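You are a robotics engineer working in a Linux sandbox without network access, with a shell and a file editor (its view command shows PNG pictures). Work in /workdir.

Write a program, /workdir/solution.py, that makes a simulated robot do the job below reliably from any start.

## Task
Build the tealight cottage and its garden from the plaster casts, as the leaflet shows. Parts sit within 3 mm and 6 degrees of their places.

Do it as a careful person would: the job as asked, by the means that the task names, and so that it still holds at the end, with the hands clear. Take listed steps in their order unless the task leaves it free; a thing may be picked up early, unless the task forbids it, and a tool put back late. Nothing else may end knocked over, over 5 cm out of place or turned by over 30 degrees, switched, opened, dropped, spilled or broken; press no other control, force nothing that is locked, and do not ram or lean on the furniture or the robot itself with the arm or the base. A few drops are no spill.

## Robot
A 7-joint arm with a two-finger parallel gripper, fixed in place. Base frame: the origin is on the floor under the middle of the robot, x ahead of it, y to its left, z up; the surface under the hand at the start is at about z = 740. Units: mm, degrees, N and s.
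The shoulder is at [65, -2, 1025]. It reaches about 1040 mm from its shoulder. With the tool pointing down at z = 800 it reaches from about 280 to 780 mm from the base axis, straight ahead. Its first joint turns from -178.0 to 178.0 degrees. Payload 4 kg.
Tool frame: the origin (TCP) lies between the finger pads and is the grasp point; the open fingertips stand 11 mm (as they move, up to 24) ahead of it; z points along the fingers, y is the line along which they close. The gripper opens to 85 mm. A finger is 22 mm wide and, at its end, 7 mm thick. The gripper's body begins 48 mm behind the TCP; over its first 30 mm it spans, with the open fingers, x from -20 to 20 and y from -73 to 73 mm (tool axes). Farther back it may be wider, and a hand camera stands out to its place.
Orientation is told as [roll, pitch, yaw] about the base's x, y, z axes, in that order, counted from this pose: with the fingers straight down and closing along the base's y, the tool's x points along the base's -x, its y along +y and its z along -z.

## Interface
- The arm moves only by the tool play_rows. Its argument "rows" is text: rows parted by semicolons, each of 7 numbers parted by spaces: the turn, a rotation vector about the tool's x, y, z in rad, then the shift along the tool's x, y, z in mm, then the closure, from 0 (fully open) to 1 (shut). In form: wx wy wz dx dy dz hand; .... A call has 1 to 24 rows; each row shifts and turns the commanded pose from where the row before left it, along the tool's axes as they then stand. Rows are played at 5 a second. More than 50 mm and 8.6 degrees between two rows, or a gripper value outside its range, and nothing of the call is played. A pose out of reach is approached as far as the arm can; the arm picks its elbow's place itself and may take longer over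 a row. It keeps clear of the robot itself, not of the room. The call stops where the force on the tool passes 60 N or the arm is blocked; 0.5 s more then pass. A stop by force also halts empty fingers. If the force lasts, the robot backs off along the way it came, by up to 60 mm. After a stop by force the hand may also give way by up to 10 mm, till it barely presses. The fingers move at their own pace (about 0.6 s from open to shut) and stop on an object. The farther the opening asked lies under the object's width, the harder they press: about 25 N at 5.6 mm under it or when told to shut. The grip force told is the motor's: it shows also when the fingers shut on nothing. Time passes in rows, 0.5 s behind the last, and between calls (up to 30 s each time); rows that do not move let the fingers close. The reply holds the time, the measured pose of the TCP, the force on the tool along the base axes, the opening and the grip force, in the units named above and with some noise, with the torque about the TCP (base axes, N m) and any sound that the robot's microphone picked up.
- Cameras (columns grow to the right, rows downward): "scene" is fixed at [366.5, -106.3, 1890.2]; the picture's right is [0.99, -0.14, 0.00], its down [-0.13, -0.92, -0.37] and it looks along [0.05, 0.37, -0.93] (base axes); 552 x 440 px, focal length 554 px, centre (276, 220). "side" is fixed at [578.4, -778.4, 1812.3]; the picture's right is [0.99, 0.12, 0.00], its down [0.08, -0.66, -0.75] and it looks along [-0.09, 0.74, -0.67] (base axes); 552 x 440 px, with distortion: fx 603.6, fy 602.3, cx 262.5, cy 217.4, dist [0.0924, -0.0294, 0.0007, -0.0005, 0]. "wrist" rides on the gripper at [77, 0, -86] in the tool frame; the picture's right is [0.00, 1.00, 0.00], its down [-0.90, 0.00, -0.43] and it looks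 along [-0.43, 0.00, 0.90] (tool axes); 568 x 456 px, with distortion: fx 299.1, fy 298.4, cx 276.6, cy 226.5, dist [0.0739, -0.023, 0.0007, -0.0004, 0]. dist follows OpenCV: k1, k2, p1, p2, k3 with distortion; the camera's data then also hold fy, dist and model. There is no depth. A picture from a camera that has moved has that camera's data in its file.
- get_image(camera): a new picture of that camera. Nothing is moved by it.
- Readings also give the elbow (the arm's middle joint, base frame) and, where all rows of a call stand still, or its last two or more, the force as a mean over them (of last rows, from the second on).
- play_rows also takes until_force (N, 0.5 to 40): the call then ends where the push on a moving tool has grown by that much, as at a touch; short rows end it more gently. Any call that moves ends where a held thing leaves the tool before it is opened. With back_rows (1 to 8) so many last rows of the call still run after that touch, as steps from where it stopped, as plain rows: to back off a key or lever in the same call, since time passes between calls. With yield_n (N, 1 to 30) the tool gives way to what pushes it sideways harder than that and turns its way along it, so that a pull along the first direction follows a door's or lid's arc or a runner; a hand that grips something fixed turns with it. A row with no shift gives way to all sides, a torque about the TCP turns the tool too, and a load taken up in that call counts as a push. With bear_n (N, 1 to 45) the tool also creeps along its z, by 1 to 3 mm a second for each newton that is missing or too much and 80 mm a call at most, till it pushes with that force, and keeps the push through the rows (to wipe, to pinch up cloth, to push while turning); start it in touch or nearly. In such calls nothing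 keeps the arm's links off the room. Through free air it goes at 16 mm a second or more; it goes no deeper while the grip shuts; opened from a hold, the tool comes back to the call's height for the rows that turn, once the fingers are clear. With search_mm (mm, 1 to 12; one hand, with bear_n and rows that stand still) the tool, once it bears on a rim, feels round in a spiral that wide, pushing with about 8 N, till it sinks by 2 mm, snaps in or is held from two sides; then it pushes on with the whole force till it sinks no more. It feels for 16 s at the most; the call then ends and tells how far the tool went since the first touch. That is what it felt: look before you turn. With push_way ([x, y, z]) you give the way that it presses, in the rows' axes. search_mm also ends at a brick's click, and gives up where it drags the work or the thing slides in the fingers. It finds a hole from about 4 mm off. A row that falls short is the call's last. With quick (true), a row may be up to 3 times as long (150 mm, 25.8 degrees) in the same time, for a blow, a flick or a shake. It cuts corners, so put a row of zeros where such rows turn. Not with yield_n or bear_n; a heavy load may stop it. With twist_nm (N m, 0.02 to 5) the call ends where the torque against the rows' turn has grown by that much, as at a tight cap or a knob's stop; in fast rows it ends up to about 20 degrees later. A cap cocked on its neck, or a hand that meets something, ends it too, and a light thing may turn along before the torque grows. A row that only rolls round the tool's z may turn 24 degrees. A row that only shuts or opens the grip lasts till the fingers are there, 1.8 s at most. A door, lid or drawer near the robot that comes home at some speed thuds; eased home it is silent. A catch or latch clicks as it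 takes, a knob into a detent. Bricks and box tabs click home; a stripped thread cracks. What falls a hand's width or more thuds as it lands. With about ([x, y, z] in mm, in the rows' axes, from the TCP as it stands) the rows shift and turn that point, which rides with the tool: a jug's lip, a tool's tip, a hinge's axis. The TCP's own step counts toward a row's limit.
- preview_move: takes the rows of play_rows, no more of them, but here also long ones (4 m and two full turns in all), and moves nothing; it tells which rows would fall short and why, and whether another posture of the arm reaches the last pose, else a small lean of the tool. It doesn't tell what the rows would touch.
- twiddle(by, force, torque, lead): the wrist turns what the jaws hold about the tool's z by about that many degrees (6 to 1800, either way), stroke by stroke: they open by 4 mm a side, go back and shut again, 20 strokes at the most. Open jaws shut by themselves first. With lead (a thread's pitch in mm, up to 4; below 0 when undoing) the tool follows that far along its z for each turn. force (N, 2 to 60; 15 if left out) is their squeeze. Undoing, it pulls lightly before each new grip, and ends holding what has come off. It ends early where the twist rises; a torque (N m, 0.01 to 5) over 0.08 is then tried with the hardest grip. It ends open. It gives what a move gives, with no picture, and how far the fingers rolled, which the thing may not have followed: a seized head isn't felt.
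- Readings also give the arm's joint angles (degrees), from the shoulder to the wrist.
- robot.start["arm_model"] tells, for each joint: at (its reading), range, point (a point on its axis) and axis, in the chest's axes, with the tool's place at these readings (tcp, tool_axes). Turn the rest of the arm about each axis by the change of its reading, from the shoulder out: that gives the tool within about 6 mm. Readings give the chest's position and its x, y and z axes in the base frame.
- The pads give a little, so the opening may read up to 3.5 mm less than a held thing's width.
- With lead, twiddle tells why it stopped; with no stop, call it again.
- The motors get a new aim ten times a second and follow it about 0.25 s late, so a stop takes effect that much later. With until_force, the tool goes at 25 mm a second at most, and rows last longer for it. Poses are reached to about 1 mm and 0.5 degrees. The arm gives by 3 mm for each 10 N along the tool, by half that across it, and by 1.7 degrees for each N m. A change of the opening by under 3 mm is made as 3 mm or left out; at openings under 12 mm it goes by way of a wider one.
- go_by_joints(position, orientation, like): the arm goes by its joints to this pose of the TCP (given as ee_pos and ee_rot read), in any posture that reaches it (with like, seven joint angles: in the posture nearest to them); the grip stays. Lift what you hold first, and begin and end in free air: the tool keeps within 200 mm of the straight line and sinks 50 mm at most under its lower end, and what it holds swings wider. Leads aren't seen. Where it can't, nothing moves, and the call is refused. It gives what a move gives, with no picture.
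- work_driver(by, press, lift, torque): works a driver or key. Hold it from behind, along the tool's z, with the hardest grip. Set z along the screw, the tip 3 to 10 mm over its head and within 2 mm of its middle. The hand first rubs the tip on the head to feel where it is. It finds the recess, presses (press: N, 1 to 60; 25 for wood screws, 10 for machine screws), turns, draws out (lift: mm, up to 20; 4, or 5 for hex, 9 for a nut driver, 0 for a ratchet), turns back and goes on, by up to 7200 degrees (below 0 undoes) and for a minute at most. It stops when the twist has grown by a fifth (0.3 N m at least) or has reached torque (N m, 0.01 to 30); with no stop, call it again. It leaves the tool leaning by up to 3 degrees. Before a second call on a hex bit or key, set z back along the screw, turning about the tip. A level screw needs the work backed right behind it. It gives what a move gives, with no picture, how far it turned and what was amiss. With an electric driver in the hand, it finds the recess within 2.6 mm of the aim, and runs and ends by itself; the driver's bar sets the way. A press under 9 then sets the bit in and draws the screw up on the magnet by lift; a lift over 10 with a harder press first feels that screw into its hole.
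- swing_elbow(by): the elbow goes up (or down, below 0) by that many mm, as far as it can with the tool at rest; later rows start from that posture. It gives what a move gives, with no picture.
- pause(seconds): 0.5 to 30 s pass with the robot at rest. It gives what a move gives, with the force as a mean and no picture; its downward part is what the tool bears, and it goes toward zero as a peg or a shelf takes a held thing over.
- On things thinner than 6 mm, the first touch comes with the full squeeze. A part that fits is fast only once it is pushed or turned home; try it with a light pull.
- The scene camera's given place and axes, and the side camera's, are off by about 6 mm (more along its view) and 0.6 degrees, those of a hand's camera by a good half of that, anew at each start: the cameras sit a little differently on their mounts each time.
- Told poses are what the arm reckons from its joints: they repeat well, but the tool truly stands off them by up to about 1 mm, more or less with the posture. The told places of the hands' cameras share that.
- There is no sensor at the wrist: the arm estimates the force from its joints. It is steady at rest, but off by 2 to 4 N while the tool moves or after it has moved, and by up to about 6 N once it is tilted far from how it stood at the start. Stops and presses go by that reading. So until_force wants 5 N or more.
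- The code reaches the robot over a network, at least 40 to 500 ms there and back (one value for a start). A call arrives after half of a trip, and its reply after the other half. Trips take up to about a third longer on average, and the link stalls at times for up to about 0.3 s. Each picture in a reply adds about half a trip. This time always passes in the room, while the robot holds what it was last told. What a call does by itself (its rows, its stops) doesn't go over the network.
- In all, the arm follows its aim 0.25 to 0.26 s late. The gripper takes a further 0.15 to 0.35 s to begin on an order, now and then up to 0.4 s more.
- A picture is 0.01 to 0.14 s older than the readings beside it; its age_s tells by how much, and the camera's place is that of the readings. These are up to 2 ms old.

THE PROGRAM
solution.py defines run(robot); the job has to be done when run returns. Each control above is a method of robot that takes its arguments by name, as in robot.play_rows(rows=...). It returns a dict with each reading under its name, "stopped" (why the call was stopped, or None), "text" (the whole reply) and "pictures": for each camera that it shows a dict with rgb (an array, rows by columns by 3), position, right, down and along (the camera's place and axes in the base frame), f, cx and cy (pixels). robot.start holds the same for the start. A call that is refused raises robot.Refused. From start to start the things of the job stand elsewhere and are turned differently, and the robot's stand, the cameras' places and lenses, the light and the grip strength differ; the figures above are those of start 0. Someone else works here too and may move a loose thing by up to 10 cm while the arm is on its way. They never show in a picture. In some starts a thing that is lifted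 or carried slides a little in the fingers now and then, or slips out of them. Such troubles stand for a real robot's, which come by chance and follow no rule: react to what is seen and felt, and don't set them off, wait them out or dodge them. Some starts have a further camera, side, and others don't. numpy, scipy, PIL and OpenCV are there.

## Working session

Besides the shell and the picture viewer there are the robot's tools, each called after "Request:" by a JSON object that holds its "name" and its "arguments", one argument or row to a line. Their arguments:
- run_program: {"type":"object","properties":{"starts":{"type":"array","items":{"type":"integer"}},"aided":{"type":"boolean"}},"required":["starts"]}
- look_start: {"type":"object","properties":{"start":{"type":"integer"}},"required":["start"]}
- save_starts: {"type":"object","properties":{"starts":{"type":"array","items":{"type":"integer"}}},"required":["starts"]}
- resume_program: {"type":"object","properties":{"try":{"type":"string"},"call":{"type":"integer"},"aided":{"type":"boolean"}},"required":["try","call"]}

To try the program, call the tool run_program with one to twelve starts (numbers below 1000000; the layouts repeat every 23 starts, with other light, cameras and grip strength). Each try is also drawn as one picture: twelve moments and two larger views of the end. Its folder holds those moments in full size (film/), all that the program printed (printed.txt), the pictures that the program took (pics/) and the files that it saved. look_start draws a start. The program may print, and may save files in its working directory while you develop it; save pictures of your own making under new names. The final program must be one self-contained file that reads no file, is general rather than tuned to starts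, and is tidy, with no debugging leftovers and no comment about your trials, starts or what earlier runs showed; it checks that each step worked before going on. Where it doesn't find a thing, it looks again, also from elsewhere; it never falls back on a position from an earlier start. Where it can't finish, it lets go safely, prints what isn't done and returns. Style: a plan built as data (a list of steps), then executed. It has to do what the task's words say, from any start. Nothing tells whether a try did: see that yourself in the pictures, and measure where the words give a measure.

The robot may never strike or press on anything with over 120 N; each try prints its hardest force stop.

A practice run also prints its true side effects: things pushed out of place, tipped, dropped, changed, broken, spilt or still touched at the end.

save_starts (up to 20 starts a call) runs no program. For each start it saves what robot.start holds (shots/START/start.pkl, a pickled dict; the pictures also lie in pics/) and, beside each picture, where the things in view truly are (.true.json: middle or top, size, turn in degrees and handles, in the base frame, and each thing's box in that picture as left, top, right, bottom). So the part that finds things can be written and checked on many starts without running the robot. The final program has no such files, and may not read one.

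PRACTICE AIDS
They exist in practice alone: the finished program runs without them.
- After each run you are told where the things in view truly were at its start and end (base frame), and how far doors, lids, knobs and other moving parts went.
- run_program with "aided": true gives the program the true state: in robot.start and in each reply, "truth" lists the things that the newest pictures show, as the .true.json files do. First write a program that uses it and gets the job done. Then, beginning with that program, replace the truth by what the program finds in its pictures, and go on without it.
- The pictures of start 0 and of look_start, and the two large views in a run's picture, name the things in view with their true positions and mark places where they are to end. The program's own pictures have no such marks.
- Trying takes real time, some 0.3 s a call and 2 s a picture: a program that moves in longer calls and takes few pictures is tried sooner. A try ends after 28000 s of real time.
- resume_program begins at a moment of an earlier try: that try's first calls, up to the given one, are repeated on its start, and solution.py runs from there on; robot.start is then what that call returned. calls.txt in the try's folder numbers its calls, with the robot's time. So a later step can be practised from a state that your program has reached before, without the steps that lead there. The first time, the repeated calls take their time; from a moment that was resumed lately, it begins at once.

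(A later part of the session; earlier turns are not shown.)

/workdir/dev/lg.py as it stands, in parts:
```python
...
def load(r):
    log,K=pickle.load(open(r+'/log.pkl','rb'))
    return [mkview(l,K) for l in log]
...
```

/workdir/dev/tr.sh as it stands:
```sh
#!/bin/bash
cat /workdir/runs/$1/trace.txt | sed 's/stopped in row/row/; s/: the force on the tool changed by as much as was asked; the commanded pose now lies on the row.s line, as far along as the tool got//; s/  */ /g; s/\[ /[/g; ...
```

View /workdir/runs/037_start48/film.png

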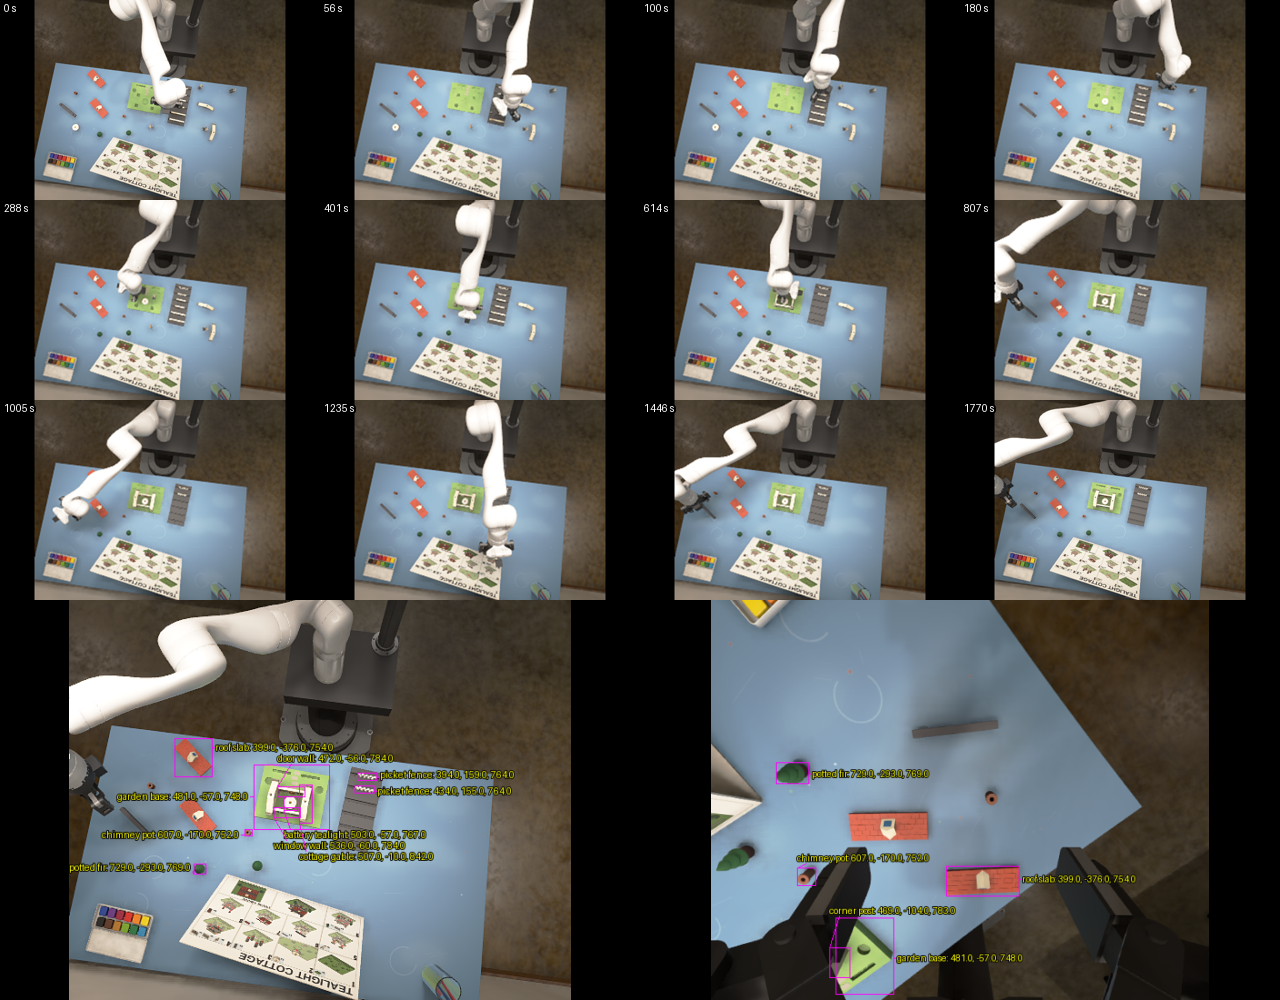

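```bash
cd /workdir && dev/tr.sh 038_start49 | awk '/^STEP door wall/{on=1} on' | grep -v "^slot\|^fallen\|^elbow\|^base" | sed 's/  */ /g' | cut -c1-170 | head -90; dev/tr.sh 038_start49 | grep "^opening"
```

```text
STEP door wall @342
[100/89] pin door wall 0.99 [58.] [0.3 -0.2 0. 0. 0. -0.]
grasp True 0.1 6.85 lean 0 0 tips 0 0
[101/90] between 0.91 [-0.24 0.14 0.04 0.01 -0. 0.02] [0.08 -0.1 0.13 -0.05 -0.03 -0.03]
SOUND @356 heard: crash
opening 7.1 20.1 [-0.4 2.5 1.9]
[102/91] hold 0.34 [0.52 0.37 0.29] [0. 0. 0.] [0.01 0.26 -0. -0.01 -0. 0.19]
UNSTEADY
[103/92] hold 0.29 [0.47 0.36 0.31] [0. 0. 0.] [0.02 0.25 -0. -0.03 0. 0.23]
down [0.79 -0.3 -2.71] [2.5 2.2 -0.8]
[104/93] pin door wall 0.51 [7.] [0.1 -0.4 0. 0. -0. 0.2]
[105/93] pin door wall 0.57 [13.] [-4.8 -0.5 -0. 0. -0. -0.1]
[106/94] pin door wall 0.45 [0.] [1.4 -0.2 -0. 0. 0. -0.]
[107/94] pin door wall 0.44 [-1.] [-2.8 -0.1 0. 0. -0. 0.]
[108/95] pin door wall 0.37 [-26.] [1.4 0. -0. 0. 0. 0.6]
[109/95] pin door wall 0.37 [-26.] [1.4 0. -0. 0. 0. 0.5]
[110/96] pin door wall 0.36 [-38.] [1.1 -0.1 -0. 0. -0. 0.1]
[111/96] pin door wall 0.34 [-47.] [1.2 0.2 -0. 0. -0. 0.4]
TROUBLE the door wall is not where it was T0 @377
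[112/114] verify door wall 0.29 [0.93 -0.07 -0.45 0.04 -0.28 0.35] [-38.]
[113/118] found door wall 0.62 [299.6 568.8 759.2] [0.01 1. 0.08]
blue [-0.19, -0.19, -0.17, -0.19]
stock 2 [('fence', 212.0, 481.0, 0), ('fence', 182.0, 455.0, 0), ('chimney pot', 436.0, 280.0, 0), ('slab', 638.0, 270.0, 0), ('gable', -0.0, 672.0, 0), ('fir', 810.0, 36
PUSH [245. 569. 789.] [285. 569. 789.]
TROUBLE no grasp suits it T1 @441
[114/139] verify door wall 0.23 [0.07 -0.32 -0.22 -0.22 -0.23 0.32] [-60.]
[115/147] found door wall 0.57 [332.2 585.5 760.1] [-0.02 -0.99 0.17]
blue [-0.02, -0.08, -0.19, -0.18]
stock 2 [('fence', 212.0, 481.0, 0), ('fence', 182.0, 455.0, 0), ('chimney pot', 444.0, 234.0, 0), ('gable', 324.0, 742.0, 0), ('chimney pot', 436.0, 280.0, 0), ('slab', 
[116/148] pin door wall 0.54 [-2.] [-2.4 2.2 0.3 0.4 0.5 -2.6]
[117/148] pin door wall 0.58 [-0.] [22.2 1.4 0.1 0.1 0.7 -2.5]
[118/149] pin door wall 0.6 [35.] [-0.6 0.8 -0.1 1.5 0. -0.1]
[119/150] pin door wall 0.58 [44.] [-0.2 0.2 -0.1 0.1 -0. 0.]
[120/150] pin door wall 0.42 [-22.] [-1.7 -0.8 0.7 -4.1 -0.5 0.]
[121/151] pin door wall 0.6 [76.] [-0.1 -0.5 -0.1 -0.9 -0.1 0.1]
[122/151] pin door wall 0.6 [81.] [-1.1 -0.4 -0.1 -0.9 -0.1 0.]
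[123/152] pin door wall 0.59 [94.] [-0.1 -0.1 0.1 -0. 0. -0.]
[124/152] pin door wall 0.58 [89.] [-0.3 -0.1 0.1 0. 0. 0.1]
TROUBLE the door wall is not where it was T2 @532
[125/167] verify door wall 0.27 [0.84 -0.87 0.02 -0.99 -0.13 0.58] [-53.]
[126/171] found door wall 0.61 [334.4 584.9 760.5] [-0.01 -0.99 0.17]
blue [-0.04, -0.08, -0.19, -0.2]
stock 2 [('fence', 212.0, 481.0, 0), ('fence', 182.0, 455.0, 0), ('chimney pot', 436.0, 280.0, 0), ('fir', 810.0, 366.0, 0), ('slab', 640.0, 270.0, 0), ('fir', 374.0, 384
[127/172] pin door wall 0.48 [4.] [-1.2 1.3 0.4 -0.1 0.6 -1.7]
[128/172] pin door wall 0.57 [5.] [24.4 1.6 0.3 -0.1 0.7 -2.6]
[129/173] pin door wall 0.59 [25.] [0.1 1. 0. 1.7 0.1 0.2]
[130/173] pin door wall 0.58 [-47.] [27.4 0.8 0. 1. -0. 1.]
[131/174] pin door wall 0.42 [-47.] [-0.4 0.5 0.2 -0.7 0.1 0.1]
[132/174] pin door wall 0.55 [33.] [-1.7 -0.5 0.8 -4. -0.2 0.2]
[133/175] pin door wall 0.61 [77.] [0.4 0.7 -0. 0.7 0. 0.2]
[134/176] pin door wall 0.58 [84.] [-0.1 -0. 0. 0.1 0. 0.1]
[135/176] pin door wall 0.58 [81.] [-0.1 -0. 0. 0.1 0. 0.1]
TROUBLE the door wall is not where it was T3 @604
[136/194] verify door wall 0.27 [0.95 -0.17 -0.14 -0.17 -0.33 -0.04] [-49.]
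[137/198] found door wall 0.59 [331.4 584.7 758.6] [0.01 -1. -0.05]
blue [-0.1, -0.06, -0.2, -0.2]
stock 2 [('fence', 212.0, 481.0, 0), ('fence', 182.0, 455.0, 0), ('chimney pot', 437.0, 279.0, 0), ('gable', 1.0, 671.0, 0), ('slab', 639.0, 271.0, 0), ('fir', 811.0, 365
[138/199] pin door wall 0.57 [18.] [1.4 1.8 -0.3 0.6 -0. -0.1]
[139/199] pin door wall 0.62 [25.] [3.5 1.6 -0.3 0.3 -0. -0.4]
[140/200] pin door wall 0.58 [41.] [0.3 0.4 0.2 1.1 -0. -0.3]
[141/200] pin door wall 0.58 [42.] [1.3 0.4 0.3 1.2 0. 0.]
[142/201] pin door wall 0.52 [32.] [-0.3 -0.6 0.2 0.8 -0.1 -0.]
[143/201] pin door wall 0.49 [22.] [0.9 -0.7 0.2 0.6 -0. 0.4]
[144/202] pin door wall 0.52 [39.] [-0.5 -0.8 0.2 0.7 -0.1 0.3]
[145/202] pin door wall 0.52 [39.] [0.9 -0.8 0.2 0.6 -0. 0.4]
TROUBLE the door wall is not where it was T4 @677
[146/223] verify door wall 0.26 [-0.27 0.16 -0.58 -0.18 0.01 0.49] [-48.]
[147/227] found door wall 0.61 [331.7 585.9 760.4] [-0.01 -0.99 0.17]
blue [-0.04, -0.09, -0.19, -0.2]
stock 2 [('fence', 212.0, 481.0, 0), ('fence', 182.0, 455.0, 0), ('chimney pot', 436.0, 280.0, 0), ('chimney pot', 444.0, 236.0, 0), ('slab', 638.0, 270.0, 0), ('gable', 
[148/228] pin door wall 0.46 [1.] [-1.4 1.5 0.3 0.4 0.5 -1.6]
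[149/228] pin door wall 0.56 [2.] [21.5 1.3 0.1 0.1 0.9 -2.4]
[150/229] pin door wall 0.59 [26.] [-0.2 1.2 0. 1.7 0.1 0.1]
[151/229] pin door wall 0.4 [-44.] [0.4 0.7 0.2 -0.5 0.1 0.1]
[152/230] pin door wall 0.54 [-31.] [-8.7 1.3 0.1 1.6 0.1 0.]
[153/230] pin door wall 0.42 [-10.] [-0.2 -0.5 1. -3.4 -0.1 -0.1]
[154/231] pin door wall 0.6 [79.] [0.1 0.5 0.1 0.7 -0. 0.2]
[155/232] pin door wall 0.57 [70.] [0. -0. -0. 0. 0. 0.1]
[156/232] pin door wall 0.58 [89.] [-1.6 0.1 -0. 0.1 0. 0.1]
TROUBLE the door wall is not where it was T5 @759
[157/247] verify door wall 0.25 [-0.44 0.12 0.15 -0.06 0.06 0.25] [-61.]
[158/251] found door wall 0.62 [331.5 585.9 760.3] [0.01 0.99 0.17]
blue [-0.06, -0.11, -0.2, -0.21]
stock 2 [('fence', 212.0, 481.0, 0), ('fence', 182.0, 455.0, 0), ('chimney pot', 436.0, 279.0, 0), ('chimney pot', 444.0, 235.0, 0), ('fir', 810.0, 365.0, 0), ('slab', 63
[159/252] pin door wall 0.52 [-3.] [3.3 -2.2 0.4 -0.5 -0.6 -2.4]
[160/252] pin door wall 0.42 [-4.] [3.3 -1. 0.2 0.2 -0.4 -1.4]
[161/253] pin door wall 0.6 [30.] [0.6 -1.1 0. -1.3 -0.1 -0.]
[162/253] pin door wall 0.41 [-37.] [0.2 -0.7 0.2 0.7 -0.1 -0.]
[163/254] pin door wall 0.55 [-7.] [9.3 -1.4 -0. -1.2 -0. 0.]
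[164/254] pin door wall 0.55 [36.] [0.6 0.4 0.8 4.1 0.2 -0.3]
opening 37.5 20.4 [-0.4 -0.5 0.7]
opening 17.9 21.0 [0.8 3.4 -0.5]
opening 17.9 21.1 [0.4 0.8 0.1]
opening 17.9 20.8 [1.1 2.5 0.2]
opening 17.9 21.3 [0.1 1.2 0.9]
opening 6.9 20.4 [0.9 0.2 0.5]
opening 6.9 19.3 [1.2 2.4 1.]
opening 6.9 36.3 [-0.6 1.2 0.1]
opening 7.1 20.1 [-0.4 2.5 1.9]
opening 0.0 34.7 [0.9 3.6 6.3]
```

```bash
cd /workdir && cat dev/cl.py; python3 - <<'EOF'
import pickle
C=pickle.load(open('/workdir/runs/038_start49/calls.pkl','rb'))
def show(a,b):
    for i in range(a,b):
        n,k,r=C[i]
        rows=k.get('rows','')
        print(i+1,n,rows.split(';')[-1] if rows else '',len(rows.split(';')),'t=%.1f'%r.get('clock',0),'open',r.get('opening'),'F',r.get('finger_force'),r.get('ft_force'),[l for l in r.get('text','').split('\n') if 'heard' in l])
show(344,362)
import re
last=None
for i,(n,k,r) in enumerate(C[:345]):
    if n=='play_rows':
        c=float(k['rows'].split()[-1])
        if c!=last and c>0.5 and len(k['rows'].split(';'))==1: print(i+1,'ask %.1f'%(85*(1-c)),[(x[2]['opening'],x[2]['finger_force']) for x in C[i:i+2]])
        last=c
EOF
```

```text
# python3 dev/cl.py run from to : calls
import sys,pickle,glob,numpy as np
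d=glob.glob('/workdir/runs/%s*'%sys.argv[1])[0];c=pickle.load(open(d+'/calls.pkl','rb'))
for i in range(int(sys.argv[2]),min(int(sys.argv[3]),len(c))):
    n,k,r=c[i]
    if n=='get_image': print(i+1,'img');continue
    print(i+1,n,len(k.get('rows','').split(';')),{a:b for a,b in k.items() if a!='rows'},np.round(r['ee_pos']),np.round(r['ee_rot']),np.round(r['joint angles']),round(r['opening'],1),r['stopped'])
    if len(sys.argv)>4: print('   ',r['text'][:int(sys.argv[4])].replace('\n',' | '))
345 play_rows 0.001 0.000 0.001 -0.1 1.9 0.1 0.788 1 t=648.1 open 17.9 F 0.0 [0.8, 1.0, -0.8] []
346 play_rows 0.000 -0.000 0.000 -0.0 0.0 -0.0 0.788 12 t=651.3 open 17.9 F 0.0 [-0.3, 2.4, 1.9] []
347 get_image  1 t=0.0 open None F None None []
348 play_rows 0.000 0.000 0.000 0.0 0.0 0.0 0.929 1 t=653.2 open 6.9 F 1.8 [-0.3, 2.4, 1.9] []
349 play_rows 0.000 0.000 0.000 0.0 0.0 0.0 0.929 1 t=654.2 open 6.9 F 2.1 [-0.2, 2.4, 1.9] []
350 play_rows 0.000 0.000 0.000 0.0 0.0 0.0 0.948 1 t=655.3 open 6.9 F 35.5 [-0.4, 2.4, 2.0] []
351 play_rows 0.000 0.000 0.000 0.0 0.0 0.0 0.948 1 t=656.3 open 6.9 F 35.1 [-0.3, 2.4, 1.9] []
352 play_rows 0.000 0.000 0.000 0.0 0.0 0.0 0.884 1 t=657.8 open 9.9 F 0.0 [-0.3, 2.4, 2.0] []
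353 play_rows 0.000 0.000 0.000 0.0 0.0 0.0 0.884 1 t=658.8 open 9.9 F 0.1 [-0.3, 2.4, 1.9] []
354 play_rows 0.000 0.000 0.000 0.0 0.0 0.0 0.929 1 t=660.3 open 6.9 F 3.8 [-0.2, 2.4, 2.0] []
355 play_rows 0.000 0.000 0.000 0.0 0.0 0.0 0.929 1 t=661.3 open 6.9 F 4.2 [-0.2, 2.4, 2.0] []
356 play_rows 0.000 0.000 0.000 0.0 0.0 0.0 0.948 1 t=663.2 open 7.1 F 19.8 [-0.3, 2.5, 1.9] ['heard: crash']
357 play_rows 0.000 0.000 0.000 0.0 0.0 0.0 0.948 1 t=664.2 open 7.1 F 20.1 [-0.4, 2.5, 1.9] []
358 play_rows 0.000 0.000 0.000 0.0 0.0 0.0 0.948 8 t=666.6 open 7.1 F 19.8 [0.8, 1.0, -2.0] []
359 get_image  1 t=0.0 open None F None None []
360 play_rows -0.000 0.000 0.000 0.0 0.0 -0.0 0.948 3 t=668.9 open 7.1 F 20.0 [0.4, 0.9, -1.2] []
361 get_image  1 t=0.0 open None F None None []
362 play_rows -0.000 0.000 -0.000 -0.0 -0.0 -0.0 0.948 2 t=671.0 open 7.1 F 20.2 [0.3, 0.9, -1.0] []
1 ask 0.0 [(0.0, 35.2), (0.0, 35.0)]
57 ask 37.4 [(37.5, 0.8), (37.5, 0.7)]
59 ask 35.8 [(37.5, 21.0), (37.5, 20.4)]
74 ask 29.0 [(28.8, 0.0), (28.8, 0.1)]
83 ask 17.0 [(17.9, 4.5), (17.9, 4.5)]
85 ask 15.4 [(17.9, 20.9), (17.9, 21.0)]
106 ask 29.0 [(29.2, 0.1), (29.2, 0.1)]
122 ask 17.0 [(17.9, 2.5), (17.9, 2.6)]
124 ask 15.4 [(17.9, 21.2), (17.9, 21.1)]
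142 ask 29.0 [(29.2, 0.1), (29.2, 0.1)]
152 ask 17.0 [(17.9, 2.4), (17.9, 2.3)]
154 ask 15.4 [(17.9, 21.0), (17.9, 20.8)]
171 ask 29.0 [(29.2, 0.1), (29.2, 0.0)]
184 ask 17.0 [(17.9, 3.0), (17.9, 2.6)]
186 ask 15.4 [(17.9, 21.4), (17.9, 21.3)]
202 ask 29.0 [(29.2, 0.0), (29.2, 0.1)]
206 ask 18.0 [(18.4, 0.0), (18.4, 0.1)]
213 ask 6.0 [(7.1, 0.7), (6.9, 0.2)]
215 ask 4.4 [(6.9, 35.3), (6.9, 35.0)]
217 ask 9.9 [(9.9, 0.0), (9.9, 0.1)]
219 ask 6.0 [(6.9, 2.5), (6.9, 2.3)]
221 ask 4.4 [(6.9, 12.2), (6.9, 38.2)]
223 ask 9.9 [(9.9, 0.1), (9.9, 0.0)]
225 ask 6.0 [(6.9, 0.6), (6.9, 0.8)]
227 ask 4.4 [(6.9, 35.8), (6.9, 35.4)]
229 ask 9.9 [(9.9, 0.0), (9.9, 0.0)]
231 ask 6.0 [(6.9, 7.1), (6.9, 6.6)]
233 ask 4.4 [(6.9, 20.8), (6.9, 20.4)]
242 ask 18.0 [(18.4, 0.0), (18.4, 0.2)]
251 ask 6.0 [(6.9, 0.6), (6.9, 1.4)]
253 ask 4.4 [(6.9, 36.2), (6.9, 36.0)]
255 ask 9.9 [(10.3, 0.0), (10.3, 0.1)]
257 ask 6.0 [(6.9, 2.2), (6.9, 2.5)]
259 ask 4.4 [(6.9, 36.7), (6.9, 36.2)]
261 ask 9.9 [(10.3, 0.0), (10.3, 0.1)]
263 ask 6.0 [(6.9, 4.8), (6.9, 4.7)]
265 ask 4.4 [(6.9, 37.6), (6.9, 37.4)]
267 ask 9.9 [(9.9, 0.0), (9.9, 0.1)]
269 ask 6.0 [(6.9, 0.2), (6.9, 0.9)]
271 ask 4.4 [(6.9, 19.6), (6.9, 19.3)]
290 ask 18.0 [(18.4, 0.1), (18.4, 0.1)]
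300 ask 6.0 [(6.9, 0.2), (6.9, 0.1)]
302 ask 4.4 [(6.9, 35.7), (6.9, 35.7)]
304 ask 9.9 [(10.3, 0.1), (10.3, 0.0)]
306 ask 6.0 [(6.9, 7.4), (6.9, 6.9)]
308 ask 4.4 [(6.9, 38.0), (6.9, 38.4)]
310 ask 9.9 [(9.9, 0.0), (9.9, 0.2)]
312 ask 6.0 [(6.9, 0.6), (6.9, 0.9)]
314 ask 4.4 [(6.9, 36.3), (6.9, 35.9)]
316 ask 9.9 [(10.3, 0.1), (10.3, 0.1)]
318 ask 6.0 [(6.9, 2.6), (6.9, 2.3)]
320 ask 4.4 [(6.9, 36.7), (6.9, 36.3)]
339 ask 18.0 [(17.9, 0.0), (17.9, 0.1)]
```

```bash
cd /workdir && cat > dev/x16.py <<'EOF'
import pickle,glob,collections,numpy as np,os
rows=[]
for d in sorted(glob.glob('/workdir/runs/*')):
    f=d+'/calls.pkl'
    if not os.path.exists(f): continue
    C=pickle.load(open(f,'rb'))
    if not C or C[0][0]!='play_rows' or C[0][2].get('opening',99)>3: continue
    N=C[1][2]['finger_force'];last=None;prev=None;out=collections.defaultdict(list);crash=[]
    for i,(n,k,r) in enumerate(C[:-1]):
        if 'crash' in r.get('text',''): crash.append(i+1)
        if n!='play_rows': continue
        c=float(k['rows'].split()[-1])
        if c!=last and last is not None and c>last and 'opening' in C[i+1][2] and len(k['rows'].split(';'))==1:
            o=C[i+1][2]['opening']
            if 2<o<9 and C[i+1][2]['finger_force']>8: out[(round(85*(1-last),1),round(85*(1-c),1))].append(C[i+1][2]['finger_force'])
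        last=c
    rows.append((N,os.path.basename(d),crash,{k:'%d/%d'%(sum(x>0.88*N for x in v),len(v)) for k,v in out.items()}))
for r in sorted(rows,key=lambda r:r[0])[::-1][:45]: print(*r)
print(np.round(np.percentile([r[0] for r in rows],[0,10,25,50,75,90,100]),1))
EOF
python3 dev/x16.py | cut -c1-170; ls dev/t_*.py; cat dev/t_x.py | head -40
```

```text
35.0 038_start49 [356] {(6.0, 4.4): '11/14'}
34.7 031_start1 [] {(5.2, 3.6): '2/3'}
34.7 025_start1 [] {(6.0, 4.4): '2/3', (18.0, 6.0): '1/1'}
34.2 036_start109 [] {(6.0, 4.4): '6/11', (18.0, 6.0): '1/1'}
34.2 035_start109 [] {(6.0, 4.4): '8/12', (18.0, 6.0): '1/1'}
33.6 036_start116 [] {(18.0, 6.0): '1/1', (6.0, 4.4): '11/16'}
33.3 030_start22 [] {(18.0, 6.0): '1/1', (6.0, 4.4): '7/10'}
33.3 028_start22 [] {(18.0, 6.0): '1/1', (6.0, 4.4): '6/9'}
32.7 034_start43 [] {(6.0, 4.4): '11/13', (18.0, 6.0): '1/1'}
32.6 031_start9 [149] {(6.0, 4.4): '2/3'}
32.6 030_start27 [] {(18.0, 6.0): '3/3', (6.0, 4.4): '8/10', (5.2, 3.6): '7/8'}
32.6 028_start27 [] {(18.0, 6.0): '1/1', (6.0, 4.4): '7/10', (5.2, 3.6): '9/10'}
32.6 025_start9 [] {(6.0, 4.4): '2/4'}
31.7 035_start110 [] {(18.0, 6.0): '1/1', (6.0, 4.4): '8/11', (5.2, 3.6): '2/4'}
31.3 029_start13 [] {(6.0, 4.4): '12/14', (5.1, 3.5): '2/3'}
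31.3 027_start13 [] {(6.0, 4.4): '5/9'}
30.8 033_start34 [] {(6.0, 4.4): '10/13'}
30.2 034_start46 [] {(6.0, 4.4): '8/11', (18.0, 6.0): '1/1'}
29.9 030_start20 [] {(6.0, 4.4): '10/12', (18.0, 6.0): '1/1'}
29.9 028_start20 [] {(6.0, 4.4): '7/9', (9.9, 6.0): '1/1'}
29.4 030_start19 [] {(6.0, 4.4): '10/13', (18.0, 6.0): '1/1'}
29.4 028_start19 [] {(6.0, 4.4): '10/13'}
29.0 038_start48 [] {(6.0, 4.4): '3/7', (18.0, 6.0): '1/1', (5.2, 3.6): '8/8'}
28.9 034_start39 [] {(6.0, 4.4): '5/8', (18.0, 6.0): '2/2', (5.2, 3.6): '4/4'}
28.6 027_start10 [] {(6.0, 4.4): '6/9', (18.0, 6.0): '1/1'}
28.6 025_start10 [559] {(18.0, 0.0): '4/4'}
27.9 035_start112 [] {(6.0, 4.4): '7/10', (18.0, 6.0): '2/2'}
27.1 035_start114 [] {(6.0, 4.4): '8/13', (5.2, 3.6): '4/4'}
26.7 035_start108 [] {(6.0, 4.4): '5/5', (5.2, 3.6): '4/4'}
26.7 033_start102 [] {(6.0, 4.4): '2/4', (18.0, 6.0): '1/1'}
26.7 032_start102 [] {(6.0, 4.4): '13/16', (18.0, 6.0): '1/1'}
26.5 036_start113 [] {(6.0, 4.4): '3/6', (18.0, 6.0): '1/1'}
26.5 035_start113 [] {(6.0, 4.4): '6/9', (18.0, 5.2): '1/1', (9.0, 5.2): '2/2', (5.2, 3.6): '5/5'}
26.4 036_start117 [] {(6.0, 4.4): '3/4', (5.2, 3.6): '2/4'}
26.3 032_start104 [] {(6.0, 4.4): '3/6', (18.0, 6.0): '2/2'}
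25.9 032_start107 [] {(6.0, 4.4): '10/13'}
25.0 033_start32 [] {(6.0, 4.4): '3/4', (18.0, 5.2): '1/1', (5.2, 3.6): '4/4'}
24.6 031_start5 [] {(6.0, 4.4): '1/1'}
24.4 027_start16 [] {(6.0, 4.4): '4/4', (5.2, 3.6): '4/4'}
24.0 034_start47 [] {(6.0, 4.4): '3/5'}
24.0 033_start29 [] {(6.0, 4.4): '4/5'}
24.0 030_start29 [] {(6.0, 4.4): '4/5', (18.0, 6.0): '1/1'}
24.0 028_start29 [] {(6.0, 4.4): '2/4'}
23.4 034_start38 [] {(6.0, 4.4): '3/4'}
23.3 038_start57 [] {(6.0, 4.4): '6/7'}
[15.  17.5 19.6 23.  28.9 32.6 35. ]
dev/t_debug.py
dev/t_fine.py
dev/t_fine2.py
dev/t_survey.py
dev/t_x.py
def run(robot):
    np.set_printoptions(precision=2,suppress=True,linewidth=200)
    print(robot.start['text'])
    print({k:v for k,v in robot.start.items() if k not in('pictures','text')})
    r=robot.pause(seconds=0.5); print(r['text'])
    P=pose(r['ee_pos'],from_euler(r['ee_rot']))
    class A: closure=1.0
    rows=Arm.rows(A,P,line(P,shift(z=-16)@P,6))
    print(rows)
    print(robot.preview_move(rows=rows)['text'])
    r=robot.play_rows(rows=rows); print(r['text'])
```

```bash
cd /workdir && python3 - <<'EOF'
import pickle,glob
for d in sorted(glob.glob('/workdir/runs/*/calls.pkl')):
    C=pickle.load(open(d,'rb'))
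    for j,c in enumerate(C):
        if 'crash' in c[2].get('text',''):
            print(d)
            for i in range(max(j-5,0),min(j+2,len(C))):
                n,k,r=C[i];rows=k.get('rows','')
                print('  ',i+1,n,'ask %.1f'%(85*(1-float(rows.split()[-1]))) if rows else '',len(rows.split(';')),'t=%.1f'%r.get('clock',0),'open',r.get('opening'),'F',r.get('finger_force'),r.get('ft_force'),r.get('ee_pos'),[l for l in r.get('text','').split('\n') if 'heard' in l])
EOF
ls runs | cut -c1-3 | uniq -c | tr '\n' ' '; for d in runs/026*; do echo $d; head -c 1500 $d/printed.txt; done
```

```text
/workdir/runs/017_start1/calls.pkl
   225 swing_elbow  1 t=403.3 open 18.0 F 0.0 [-2.0, 0.8, 0.8] [264.8, 476.9, 843.1] []
   226 get_image  1 t=0.0 open None F None None None []
   227 play_rows ask 18.0 1 t=404.5 open 18.0 F 0.1 [-2.0, 0.9, 0.8] [264.8, 476.9, 843.0] []
   228 play_rows ask 18.0 11 t=407.3 open 18.0 F 0.2 [-1.6, 0.8, 1.2] [265.4, 477.0, 808.4] []
   229 get_image  1 t=0.0 open None F None None None []
   230 play_rows ask 0.0 1 t=408.8 open 7.7 F 43.1 [-1.5, -0.1, 1.7] [265.4, 477.1, 808.5] ['heard: crash']
   231 play_rows ask 0.0 1 t=409.6 open 7.7 F 42.6 [-1.4, -0.2, 1.7] [265.4, 477.1, 808.4] []
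/workdir/runs/025_start10/calls.pkl
   554 play_rows ask 0.0 23 t=947.7 open 56.1 F 35.8 [0.2, 0.6, 2.2] [320.7, 268.6, 866.0] []
   555 play_rows ask 0.0 23 t=952.9 open 56.1 F 35.9 [0.5, 0.2, 3.1] [381.2, 232.8, 807.0] []
   556 get_image  1 t=0.0 open None F None None None []
   557 play_rows ask 0.0 10 t=956.0 open 56.1 F 36.0 [1.0, 0.0, 2.6] [381.0, 231.7, 792.2] []
   558 get_image  1 t=0.0 open None F None None None []
   559 play_rows ask 0.0 7 t=958.0 open 39.9 F 2.7 [1.1, -0.3, 2.3] [380.9, 230.9, 783.3] ['heard: crash']
   560 play_rows ask 67.0 1 t=959.6 open 67.3 F 0.1 [2.0, 0.8, 1.0] [381.2, 230.6, 783.6] []
/workdir/runs/031_start3/calls.pkl
   92 play_rows ask 0.0 1 t=183.6 open 18.0 F 22.3 [0.0, 0.1, 0.4] [343.6, 280.2, 806.1] []
   93 play_rows ask 0.0 9 t=186.0 open 18.0 F 21.7 [0.8, 1.6, -3.0] [343.9, 279.7, 835.7] []
   94 get_image  1 t=0.0 open None F None None None []
   95 play_rows ask 0.0 12 t=190.1 open 18.0 F 21.5 [-0.5, -1.5, 0.2] [352.7, 269.8, 893.2] []
   96 play_rows ask 43.0 1 t=191.3 open 43.2 F 0.1 [-1.3, -0.9, 0.1] [352.8, 269.8, 893.9] []
   97 play_rows ask 43.0 1 t=192.1 open 43.2 F 0.1 [-1.4, -0.9, 0.2] [352.8, 269.8, 893.8] ['heard: crash']
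   98 play_rows ask 43.0 11 t=194.9 open 43.2 F 0.0 [-0.6, -1.1, -3.8] [353.4, 269.5, 1049.7] []
/workdir/runs/031_start9/calls.pkl
   144 play_rows ask 14.0 1 t=288.5 open 17.2 F 18.6 [-0.2, -0.2, 0.3] [573.2, 77.9, 775.9] []
   145 play_rows ask 14.0 1 t=289.5 open 17.2 F 18.2 [-0.2, -0.2, 0.3] [573.2, 77.9, 775.9] []
   146 play_rows ask 14.0 9 t=292.1 open 17.2 F 18.2 [-1.1, 0.2, 0.4] [573.4, 77.7, 805.7] []
   147 get_image  1 t=0.0 open None F None None None []
   148 play_rows ask 14.0 13 t=296.1 open 17.2 F 18.1 [-0.8, 0.8, -0.3] [553.3, 83.9, 874.5] []
   149 play_rows ask 42.2 1 t=297.5 open 42.4 F 0.2 [-0.5, 0.1, -0.4] [553.4, 83.7, 874.3] ['heard: crash, thud']
   150 play_rows ask 42.2 1 t=298.4 open 42.4 F 0.0 [-0.5, 0.1, -0.4] [553.4, 83.7, 874.3] []
/workdir/runs/038_start49/calls.pkl
   351 play_rows ask 4.4 1 t=656.3 open 6.9 F 35.1 [-0.3, 2.4, 1.9] [301.5, 561.3, 807.9] []
   352 play_rows ask 9.9 1 t=657.8 open 9.9 F 0.0 [-0.3, 2.4, 2.0] [301.5, 561.3, 807.9] []
   353 play_rows ask 9.9 1 t=658.8 open 9.9 F 0.1 [-0.3, 2.4, 1.9] [301.5, 561.3, 807.9] []
   354 play_rows ask 6.0 1 t=660.3 open 6.9 F 3.8 [-0.2, 2.4, 2.0] [301.5, 561.3, 807.9] []
   355 play_rows ask 6.0 1 t=661.3 open 6.9 F 4.2 [-0.2, 2.4, 2.0] [301.5, 561.3, 807.9] []
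   356 play_rows ask 4.4 1 t=663.2 open 7.1 F 19.8 [-0.3, 2.5, 1.9] [301.5, 561.3, 807.7] ['heard: crash']
   357 play_rows ask 4.4 1 t=664.2 open 7.1 F 20.1 [-0.4, 2.5, 1.9] [301.5, 561.3, 807.8] []
      1 003       1 004       1 005       1 006       1 007       6 008       1 009       1 010       1 011       1 012       1 013       1 014       6 015       4 016       6 017       1 018       1 019       1 020       1 021       1 022       1 023       1 024       8 025       1 026       8 027       9 028       2 029       8 030      10 031       8 032      10 033      12 034       8 035       6 036      12 037       3 038 runs/026_start10
[381.2, 231.7, 792.0]
[381.1, 231.6, 791.0] [1.1, 0.7, 2.9] 56.1 35.6 
[381.0, 231.5, 789.9] [0.7, -0.5, 3.1] 56.1 35.6 
[381.2, 231.8, 788.9] [1.9, -0.6, 1.9] 56.1 35.4 
[380.9, 231.7, 788.0] [1.8, -1.3, 1.8] 56.1 36.2 
[381.0, 231.7, 786.8] [2.1, -1.3, 2.2] 56.1 35.8 
[381.0, 231.5, 785.8] [2.3, -0.8, 2.3] 56.1 35.9 
[381.0, 231.5, 784.7] [2.1, -1.9, 1.7] 56.1 35.4 
[380.9, 231.7, 783.8] [1.9, -1.2, 1.6] 56.1 36.0 
[381.1, 231.9, 783.3] [2.4, -1.0, 3.2] 56.1 36.0 
[381.0, 231.8, 783.2] [2.2, -1.2, 6.7] 56.1 36.0 
[381.0, 231.9, 783.1] [2.0, -1.4, 9.1] 56.1 35.3 
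[381.1, 231.9, 783.1] [2.1, -1.5, 9.1] 56.1 36.4 
[381.1, 231.9, 783.0] [1.9, -1.6, 11.4] 56.1 35.8 
```

```bash
cd /workdir && python3 - <<'EOF'
import pickle
for run in ('038_start48','038_start49'):
    C=pickle.load(open('/workdir/runs/%s/calls.pkl'%run,'rb'))
    print(run,[(i+1,round(85*(1-float(k['rows'].split()[-1])),1)) for i,(n,k,r) in enumerate(C) if n=='play_rows' and C[i-1][0]=='get_image' and len(k['rows'].split(';'))==1 and float(k['rows'].split()[-1])>0.9])
EOF
cat > solution.py <<'EOF'
def run(robot):
    def ask(o):
        row='0 0 0 0 0 0 %.4f'%(1-o/85)
        a=robot.play_rows(rows=row);b=robot.play_rows(rows=row)
        return ('%.0f'%b['finger_force'] if abs(a['finger_force']-b['finger_force'])<3 else '%.0f>%.0f'%(a['finger_force'],b['finger_force']))+('!' if 'crash' in a['text']+b['text'] else '')
    for seq in ([13,5.7],[13,5.2],[13,4.4],[13,3.0],[9.9,5.7],[9.9,5.2],[9.9,4.4],[9.9,6.1,5.6],[9.9,6.1,3.0],[9.9,6.1,2.0],[9.9,6.5,3.4],[9.9,6.9,3.8],[10.5,7.4,4.3],[12,8.6,5.5]):
        print(seq,[' '.join([ask(o) for o in seq][1:]) for _ in range(7)])
EOF
```

```text
038_start48 [(206, 6.0), (237, 6.0), (264, 6.0), (289, 6.0), (564, 5.2), (609, 5.2)]
038_start49 [(213, 6.0), (251, 6.0), (300, 6.0), (348, 6.0), (434, 0.0)]
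```

Request:
{"name": "resume_program", "arguments": {
  "try": "038_start48",
  "call": 205
}}

```text
start 48: the program ran to its end; ended at 963 s after 490 calls; force stops 0; side effects: ct back is still touched; picture: runs/039_start48/film.png
truly, at the start (base frame, mm): garden base middle [481.0, -57.0, 748.0], turned -93.0 degrees; battery tealight middle [708.0, -441.0, 757.0], turned -3.0 degrees; corner post middle [619.0, 311.0, 776.0], turned -164.0 degrees; corner post middle [375.0, 259.0, 776.0], turned 58.0 degrees; corner post middle [372.0, 451.0, 776.0], turned -170.0 degrees; corner post middle [647.0, -3.0, 776.0], turned 59.0 degrees; picket fence middle [394.0, 159.0, 764.0], turned -95.0 degrees; picket fence middle [434.0, 155.0, 764.0], turned -95.0 degrees; side wall middle [474.0, 151.0, 776.0], turned -95.0 degrees; side wall middle [514.0, 148.0, 776.0], turned -95.0 degrees; door wall middle [554.0, 144.0, 776.0], turned -95.0 degrees; window wall middle [594.0, 140.0, 776.0], turned -95.0 degrees; cottage gable middle [485.0, 308.0, 770.0], turned 167.0 degrees; roof slab middle [399.0, -376.0, 754.0], turned -129.0 degrees; chimney pot middle [607.0, -170.0, 752.0], turned 168.0 degrees; potted fir middle [729.0, -293.0, 769.0], turned -111.0 degrees
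truly, at the end (base frame, mm): garden base middle [481.0, -57.0, 748.0], turned -93.0 degrees; battery tealight middle [503.0, -58.0, 767.0], turned 129.0 degrees; corner post middle [538.0, -11.0, 783.0], turned 177.0 degrees; corner post middle [474.0, -8.0, 783.0], turned -92.0 degrees; corner post middle [469.0, -104.0, 783.0], turned -3.0 degrees; corner post middle [533.0, -108.0, 783.0], turned 87.0 degrees; picket fence middle [394.0, 159.0, 764.0], turned -95.0 degrees; picket fence middle [434.0, 155.0, 764.0], turned -95.0 degrees; side wall middle [474.0, 151.0, 776.0], turned -95.0 degrees; side wall middle [514.0, 148.0, 776.0], turned -95.0 degrees; door wall middle [554.0, 144.0, 776.0], turned -95.0 degrees; window wall middle [594.0, 140.0, 776.0], turned -96.0 degrees; cottage gable middle [485.0, 308.0, 770.0], turned 167.0 degrees; roof slab middle [399.0, -376.0, 754.0], turned -129.0 degrees; chimney pot middle [607.0, -170.0, 752.0], turned 168.0 degrees; potted fir middle [729.0, -293.0, 769.0], turned -111.0 degrees
[13, 5.7] ['32', '30', '30', '30', '31', '31', '31']
[13, 5.2] ['32', '33', '32', '32', '33', '32', '32']
[13, 4.4] ['32', '32', '33', '33', '32', '32', '32']
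[13, 3.0] ['21', '32', '21', '33', '21', '32', '21']
[9.9, 5.7] ['32', '6>20', '31', '31', '30', '31', '30']
[9.9, 5.2] ['31', '32', '32', '32', '32', '32', '31']
[9.9, 4.4] ['32', '32', '30', '31', '32', '32', '31']
[9.9, 6.1, 5.6] ['0 19', '6 20', '0 29', '0 20', '1 29', '3 31', '1 31']
[9.9, 6.1, 3.0] ['1 19', '3 30', '5 20', '0 29', '5 20', '2 30', '4 31']
[9.9, 6.1, 2.0] ['2 20', '2 31', '1 32', '1 30', '1 29', '1 30', '0 19']
[9.9, 6.5, 3.4] ['2 31', '2 30', '1 30', '1 30', '2 19', '0 19', '4 30']
[9.9, 6.9, 3.8] ['2 30', '0 30', '0 30', '2 20', '0 33', '2 30', '1 19']
[10.5, 7.4, 4.3] ['1 29', '0 32', '0 32', '2 30', '1 30', '0 19', '0 32']
[12, 8.6, 5.5] ['0 32', '0 30', '0 32', '0 32', '0 32', '0 32', '0 30']
```

```bash
cd /workdir && cat > solution.py <<'EOF'
import numpy as np
def run(robot):
    S={'t':0}
    def call(os,move=0):
        rows=';'.join('0 0 0 %.2f 0 0 %.4f'%(move*(-1)**i,1-o/85) for i,o in enumerate(os))
        r=robot.play_rows(rows=rows);d=r['clock']-S['t'];S['t']=r['clock'];return r,d
    def ask(os,move=0):
        os=[os] if np.isscalar(os) else list(os)
        a,d=call(os,move);b,_=call(os[-1:])
        return '%.0f'%b['finger_force']+('!' if 'crash' in a['text']+b['text'] else '')+'(%.1f)'%d
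    L=np.linspace
    T={'ramp13-3/3':[13,L(13,3,4)[1:]],'ramp13-3/10':[13,L(13,3,11)[1:]],'ramp13-3/24':[13,L(13,3,25)[1:]],
       'ramp10-5.5/12':[10,L(10,5.5,13)[1:]],'ramp6.3-5.3/20':[10,6.3,L(6.3,5.3,21)[1:]],'ramp6.3-3/11':[10,6.3,L(6.3,3,12)[1:]],
       '6.1,5.9':[10,6.1,5.9],'6.1,5.75':[10,6.1,5.75],'6.1,4.4':[10,6.1,4.4],'6.1,1':[10,6.1,1],'6.1,0':[10,6.1,0],
       'dip3':[10,6.1,[3,6.1]],'dip0':[10,6.1,[0,6.1]],'18,3':[18,3],'16,3':[16,3],'14.5,3':[14.5,3],'11,3':[11,3],'13,2':[13,2],'13,3.7':[13,3.7],
       'relax':[13,5.2,6.1],'relax2':[13,3,5.7]}
    for k,seq in T.items():
        print(k,' | '.join([' '.join([ask(o) for o in seq][1:]) for _ in range(6)]))
EOF
```

```text
(no output)
```

Request:
{"name": "resume_program", "arguments": {
  "try": "038_start48",
  "call": 205
}}

```text
start 48: the program ran to its end; ended at 1235 s after 636 calls; force stops 0; side effects: ct back is still touched; picture: runs/040_start48/film.png
truly, at the start (base frame, mm): garden base middle [481.0, -57.0, 748.0], turned -93.0 degrees; battery tealight middle [708.0, -441.0, 757.0], turned -3.0 degrees; corner post middle [619.0, 311.0, 776.0], turned -164.0 degrees; corner post middle [375.0, 259.0, 776.0], turned 58.0 degrees; corner post middle [372.0, 451.0, 776.0], turned -170.0 degrees; corner post middle [647.0, -3.0, 776.0], turned 59.0 degrees; picket fence middle [394.0, 159.0, 764.0], turned -95.0 degrees; picket fence middle [434.0, 155.0, 764.0], turned -95.0 degrees; side wall middle [474.0, 151.0, 776.0], turned -95.0 degrees; side wall middle [514.0, 148.0, 776.0], turned -95.0 degrees; door wall middle [554.0, 144.0, 776.0], turned -95.0 degrees; window wall middle [594.0, 140.0, 776.0], turned -95.0 degrees; cottage gable middle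 [485.0, 308.0, 770.0], turned 167.0 degrees; roof slab middle [399.0, -376.0, 754.0], turned -129.0 degrees; chimney pot middle [607.0, -170.0, 752.0], turned 168.0 degrees; potted fir middle [729.0, -293.0, 769.0], turned -111.0 degrees
truly, at the end (base frame, mm): garden base middle [481.0, -57.0, 748.0], turned -93.0 degrees; battery tealight middle [503.0, -58.0, 767.0], turned 129.0 degrees; corner post middle [538.0, -11.0, 783.0], turned 177.0 degrees; corner post middle [474.0, -8.0, 783.0], turned -92.0 degrees; corner post middle [469.0, -104.0, 783.0], turned -3.0 degrees; corner post middle [533.0, -108.0, 783.0], turned 87.0 degrees; picket fence middle [394.0, 159.0, 764.0], turned -95.0 degrees; picket fence middle [434.0, 155.0, 764.0], turned -95.0 degrees; side wall middle [474.0, 151.0, 776.0], turned -95.0 degrees; side wall middle [514.0, 148.0, 776.0], turned -95.0 degrees; door wall middle [554.0, 144.0, 776.0], turned -95.0 degrees; window wall middle [594.0, 140.0, 776.0], turned -96.0 degrees; cottage gable middle [485.0, 308.0, 770.0], turned 167.0 degrees; roof slab middle [399.0, -376.0, 754.0], turned -129.0 degrees; chimney pot middle [607.0, -170.0, 752.0], turned 168.0 degrees; potted fir middle [729.0, -293.0, 769.0], turned -111.0 degrees
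ramp13-3/3 29(1.5) | 30(1.5) | 30(1.7) | 30(1.9) | 30(1.5) | 31(1.5)
ramp13-3/10 31(3.3) | 31(3.7) | 32(3.1) | 32(3.6) | 33(3.5) | 30(3.7)
ramp13-3/24 20(6.3) | 31(6.5) | 31(6.1) | 32(6.9) | 30(6.1) | 31(6.1)
ramp10-5.5/12 19(4.5) | 20(4.8) | 30(3.7) | 20(4.0) | 31(3.8) | 31(3.5)
ramp6.3-5.3/20 1(1.6) 20(4.8) | 0(1.7) 0(4.7) | 2(1.4) 20(4.9) | 3(1.4) 31(5.6) | 0(1.5) 31(5.2) | 1(1.6) 19(5.1)
ramp6.3-3/11 1(1.6) 30(3.3) | 4(1.4) 30(3.3) | 3(1.4) 30(3.3) | 0(1.5) 30(3.4) | 0(1.4) 32(3.5) | 1(1.6) 29(3.1)
6.1,5.9 1(1.4) 1(0.9) | 3(1.7) 3(0.9) | 5(1.8) 5(1.0) | 5(1.5) 5(0.9) | 0(1.7) 0(0.9) | 4(1.4) 4(0.9)
6.1,5.75 5(1.4) 5(0.9) | 5(1.5) 5(0.8) | 0(1.6) 0(0.8) | 2(1.5) 2(0.9) | 4(1.7) 4(0.9) | 5(1.5) 5(0.9)
6.1,4.4 0(1.7) 32(1.5) | 1(1.5) 30(1.3) | 1(1.5) 20(1.8) | 2(1.5) 31(1.3) | 5(1.7) 31(1.3) | 1(1.7) 30(1.1)
6.1,1 1(1.7) 36(1.3) | 0(1.5) 36(1.2) | 2(1.7) 36(1.3) | 2(1.7) 36(1.2) | 1(1.7) 36(1.3) | 1(1.7) 36(1.3)
6.1,0 1(1.7) 35(1.1) | 1(1.7) 36(1.2) | 1(1.7) 36(1.3) | 1(1.5) 36(1.3) | 1(1.7) 36(1.3) | 4(1.5) 4(5.7)
dip3 6(1.7) 1(2.1) | 2(1.4) 5(2.0) | 6(1.8) 1(2.0) | 3(1.7) 1(2.2) | 3(1.7) 4(1.8) | 5(1.5) 1(2.2)
dip0 2(1.4) 2(2.0) | 1(1.4) 0(2.3) | 2(1.4) 4(2.2) | 5(1.7) 5(5.9) | 0(1.6) 2(2.3) | 4(1.7) 4(5.9)
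18,3 32(1.4) | 32(1.4) | 32(1.3) | 33(1.2) | 33(1.3) | 33(1.3)
16,3 22(1.9) | 33(1.3) | 21(1.9) | 32(1.3) | 20(1.9) | 32(1.3)
14.5,3 21(1.8) | 32(1.3) | 33(1.2) | 21(2.1) | 33(1.3) | 21(2.0)
11,3 32(1.3) | 33(1.3) | 33(1.3) | 33(1.1) | 32(1.3) | 33(1.3)
13,2 32(1.3) | 21(1.8) | 32(1.3) | 21(1.8) | 32(1.3) | 33(1.3)
13,3.7 32(1.5) | 31(1.4) | 31(1.5) | 30(1.7) | 31(1.5) | 31(1.5)
relax 31(1.5) 2(1.6) | 31(1.5) 1(1.6) | 30(1.1) 1(1.6) | 31(1.5) 2(1.8) | 31(1.5) 1(1.7) | 31(1.5) 2(1.5)
relax2 33(1.3) 6(1.5) | 32(1.1) 30(1.8) | 21(1.9) 21(1.6) | 33(1.3) 31(1.7) | 21(1.7) 20(1.4) | 33(1.3) 32(1.6)
```

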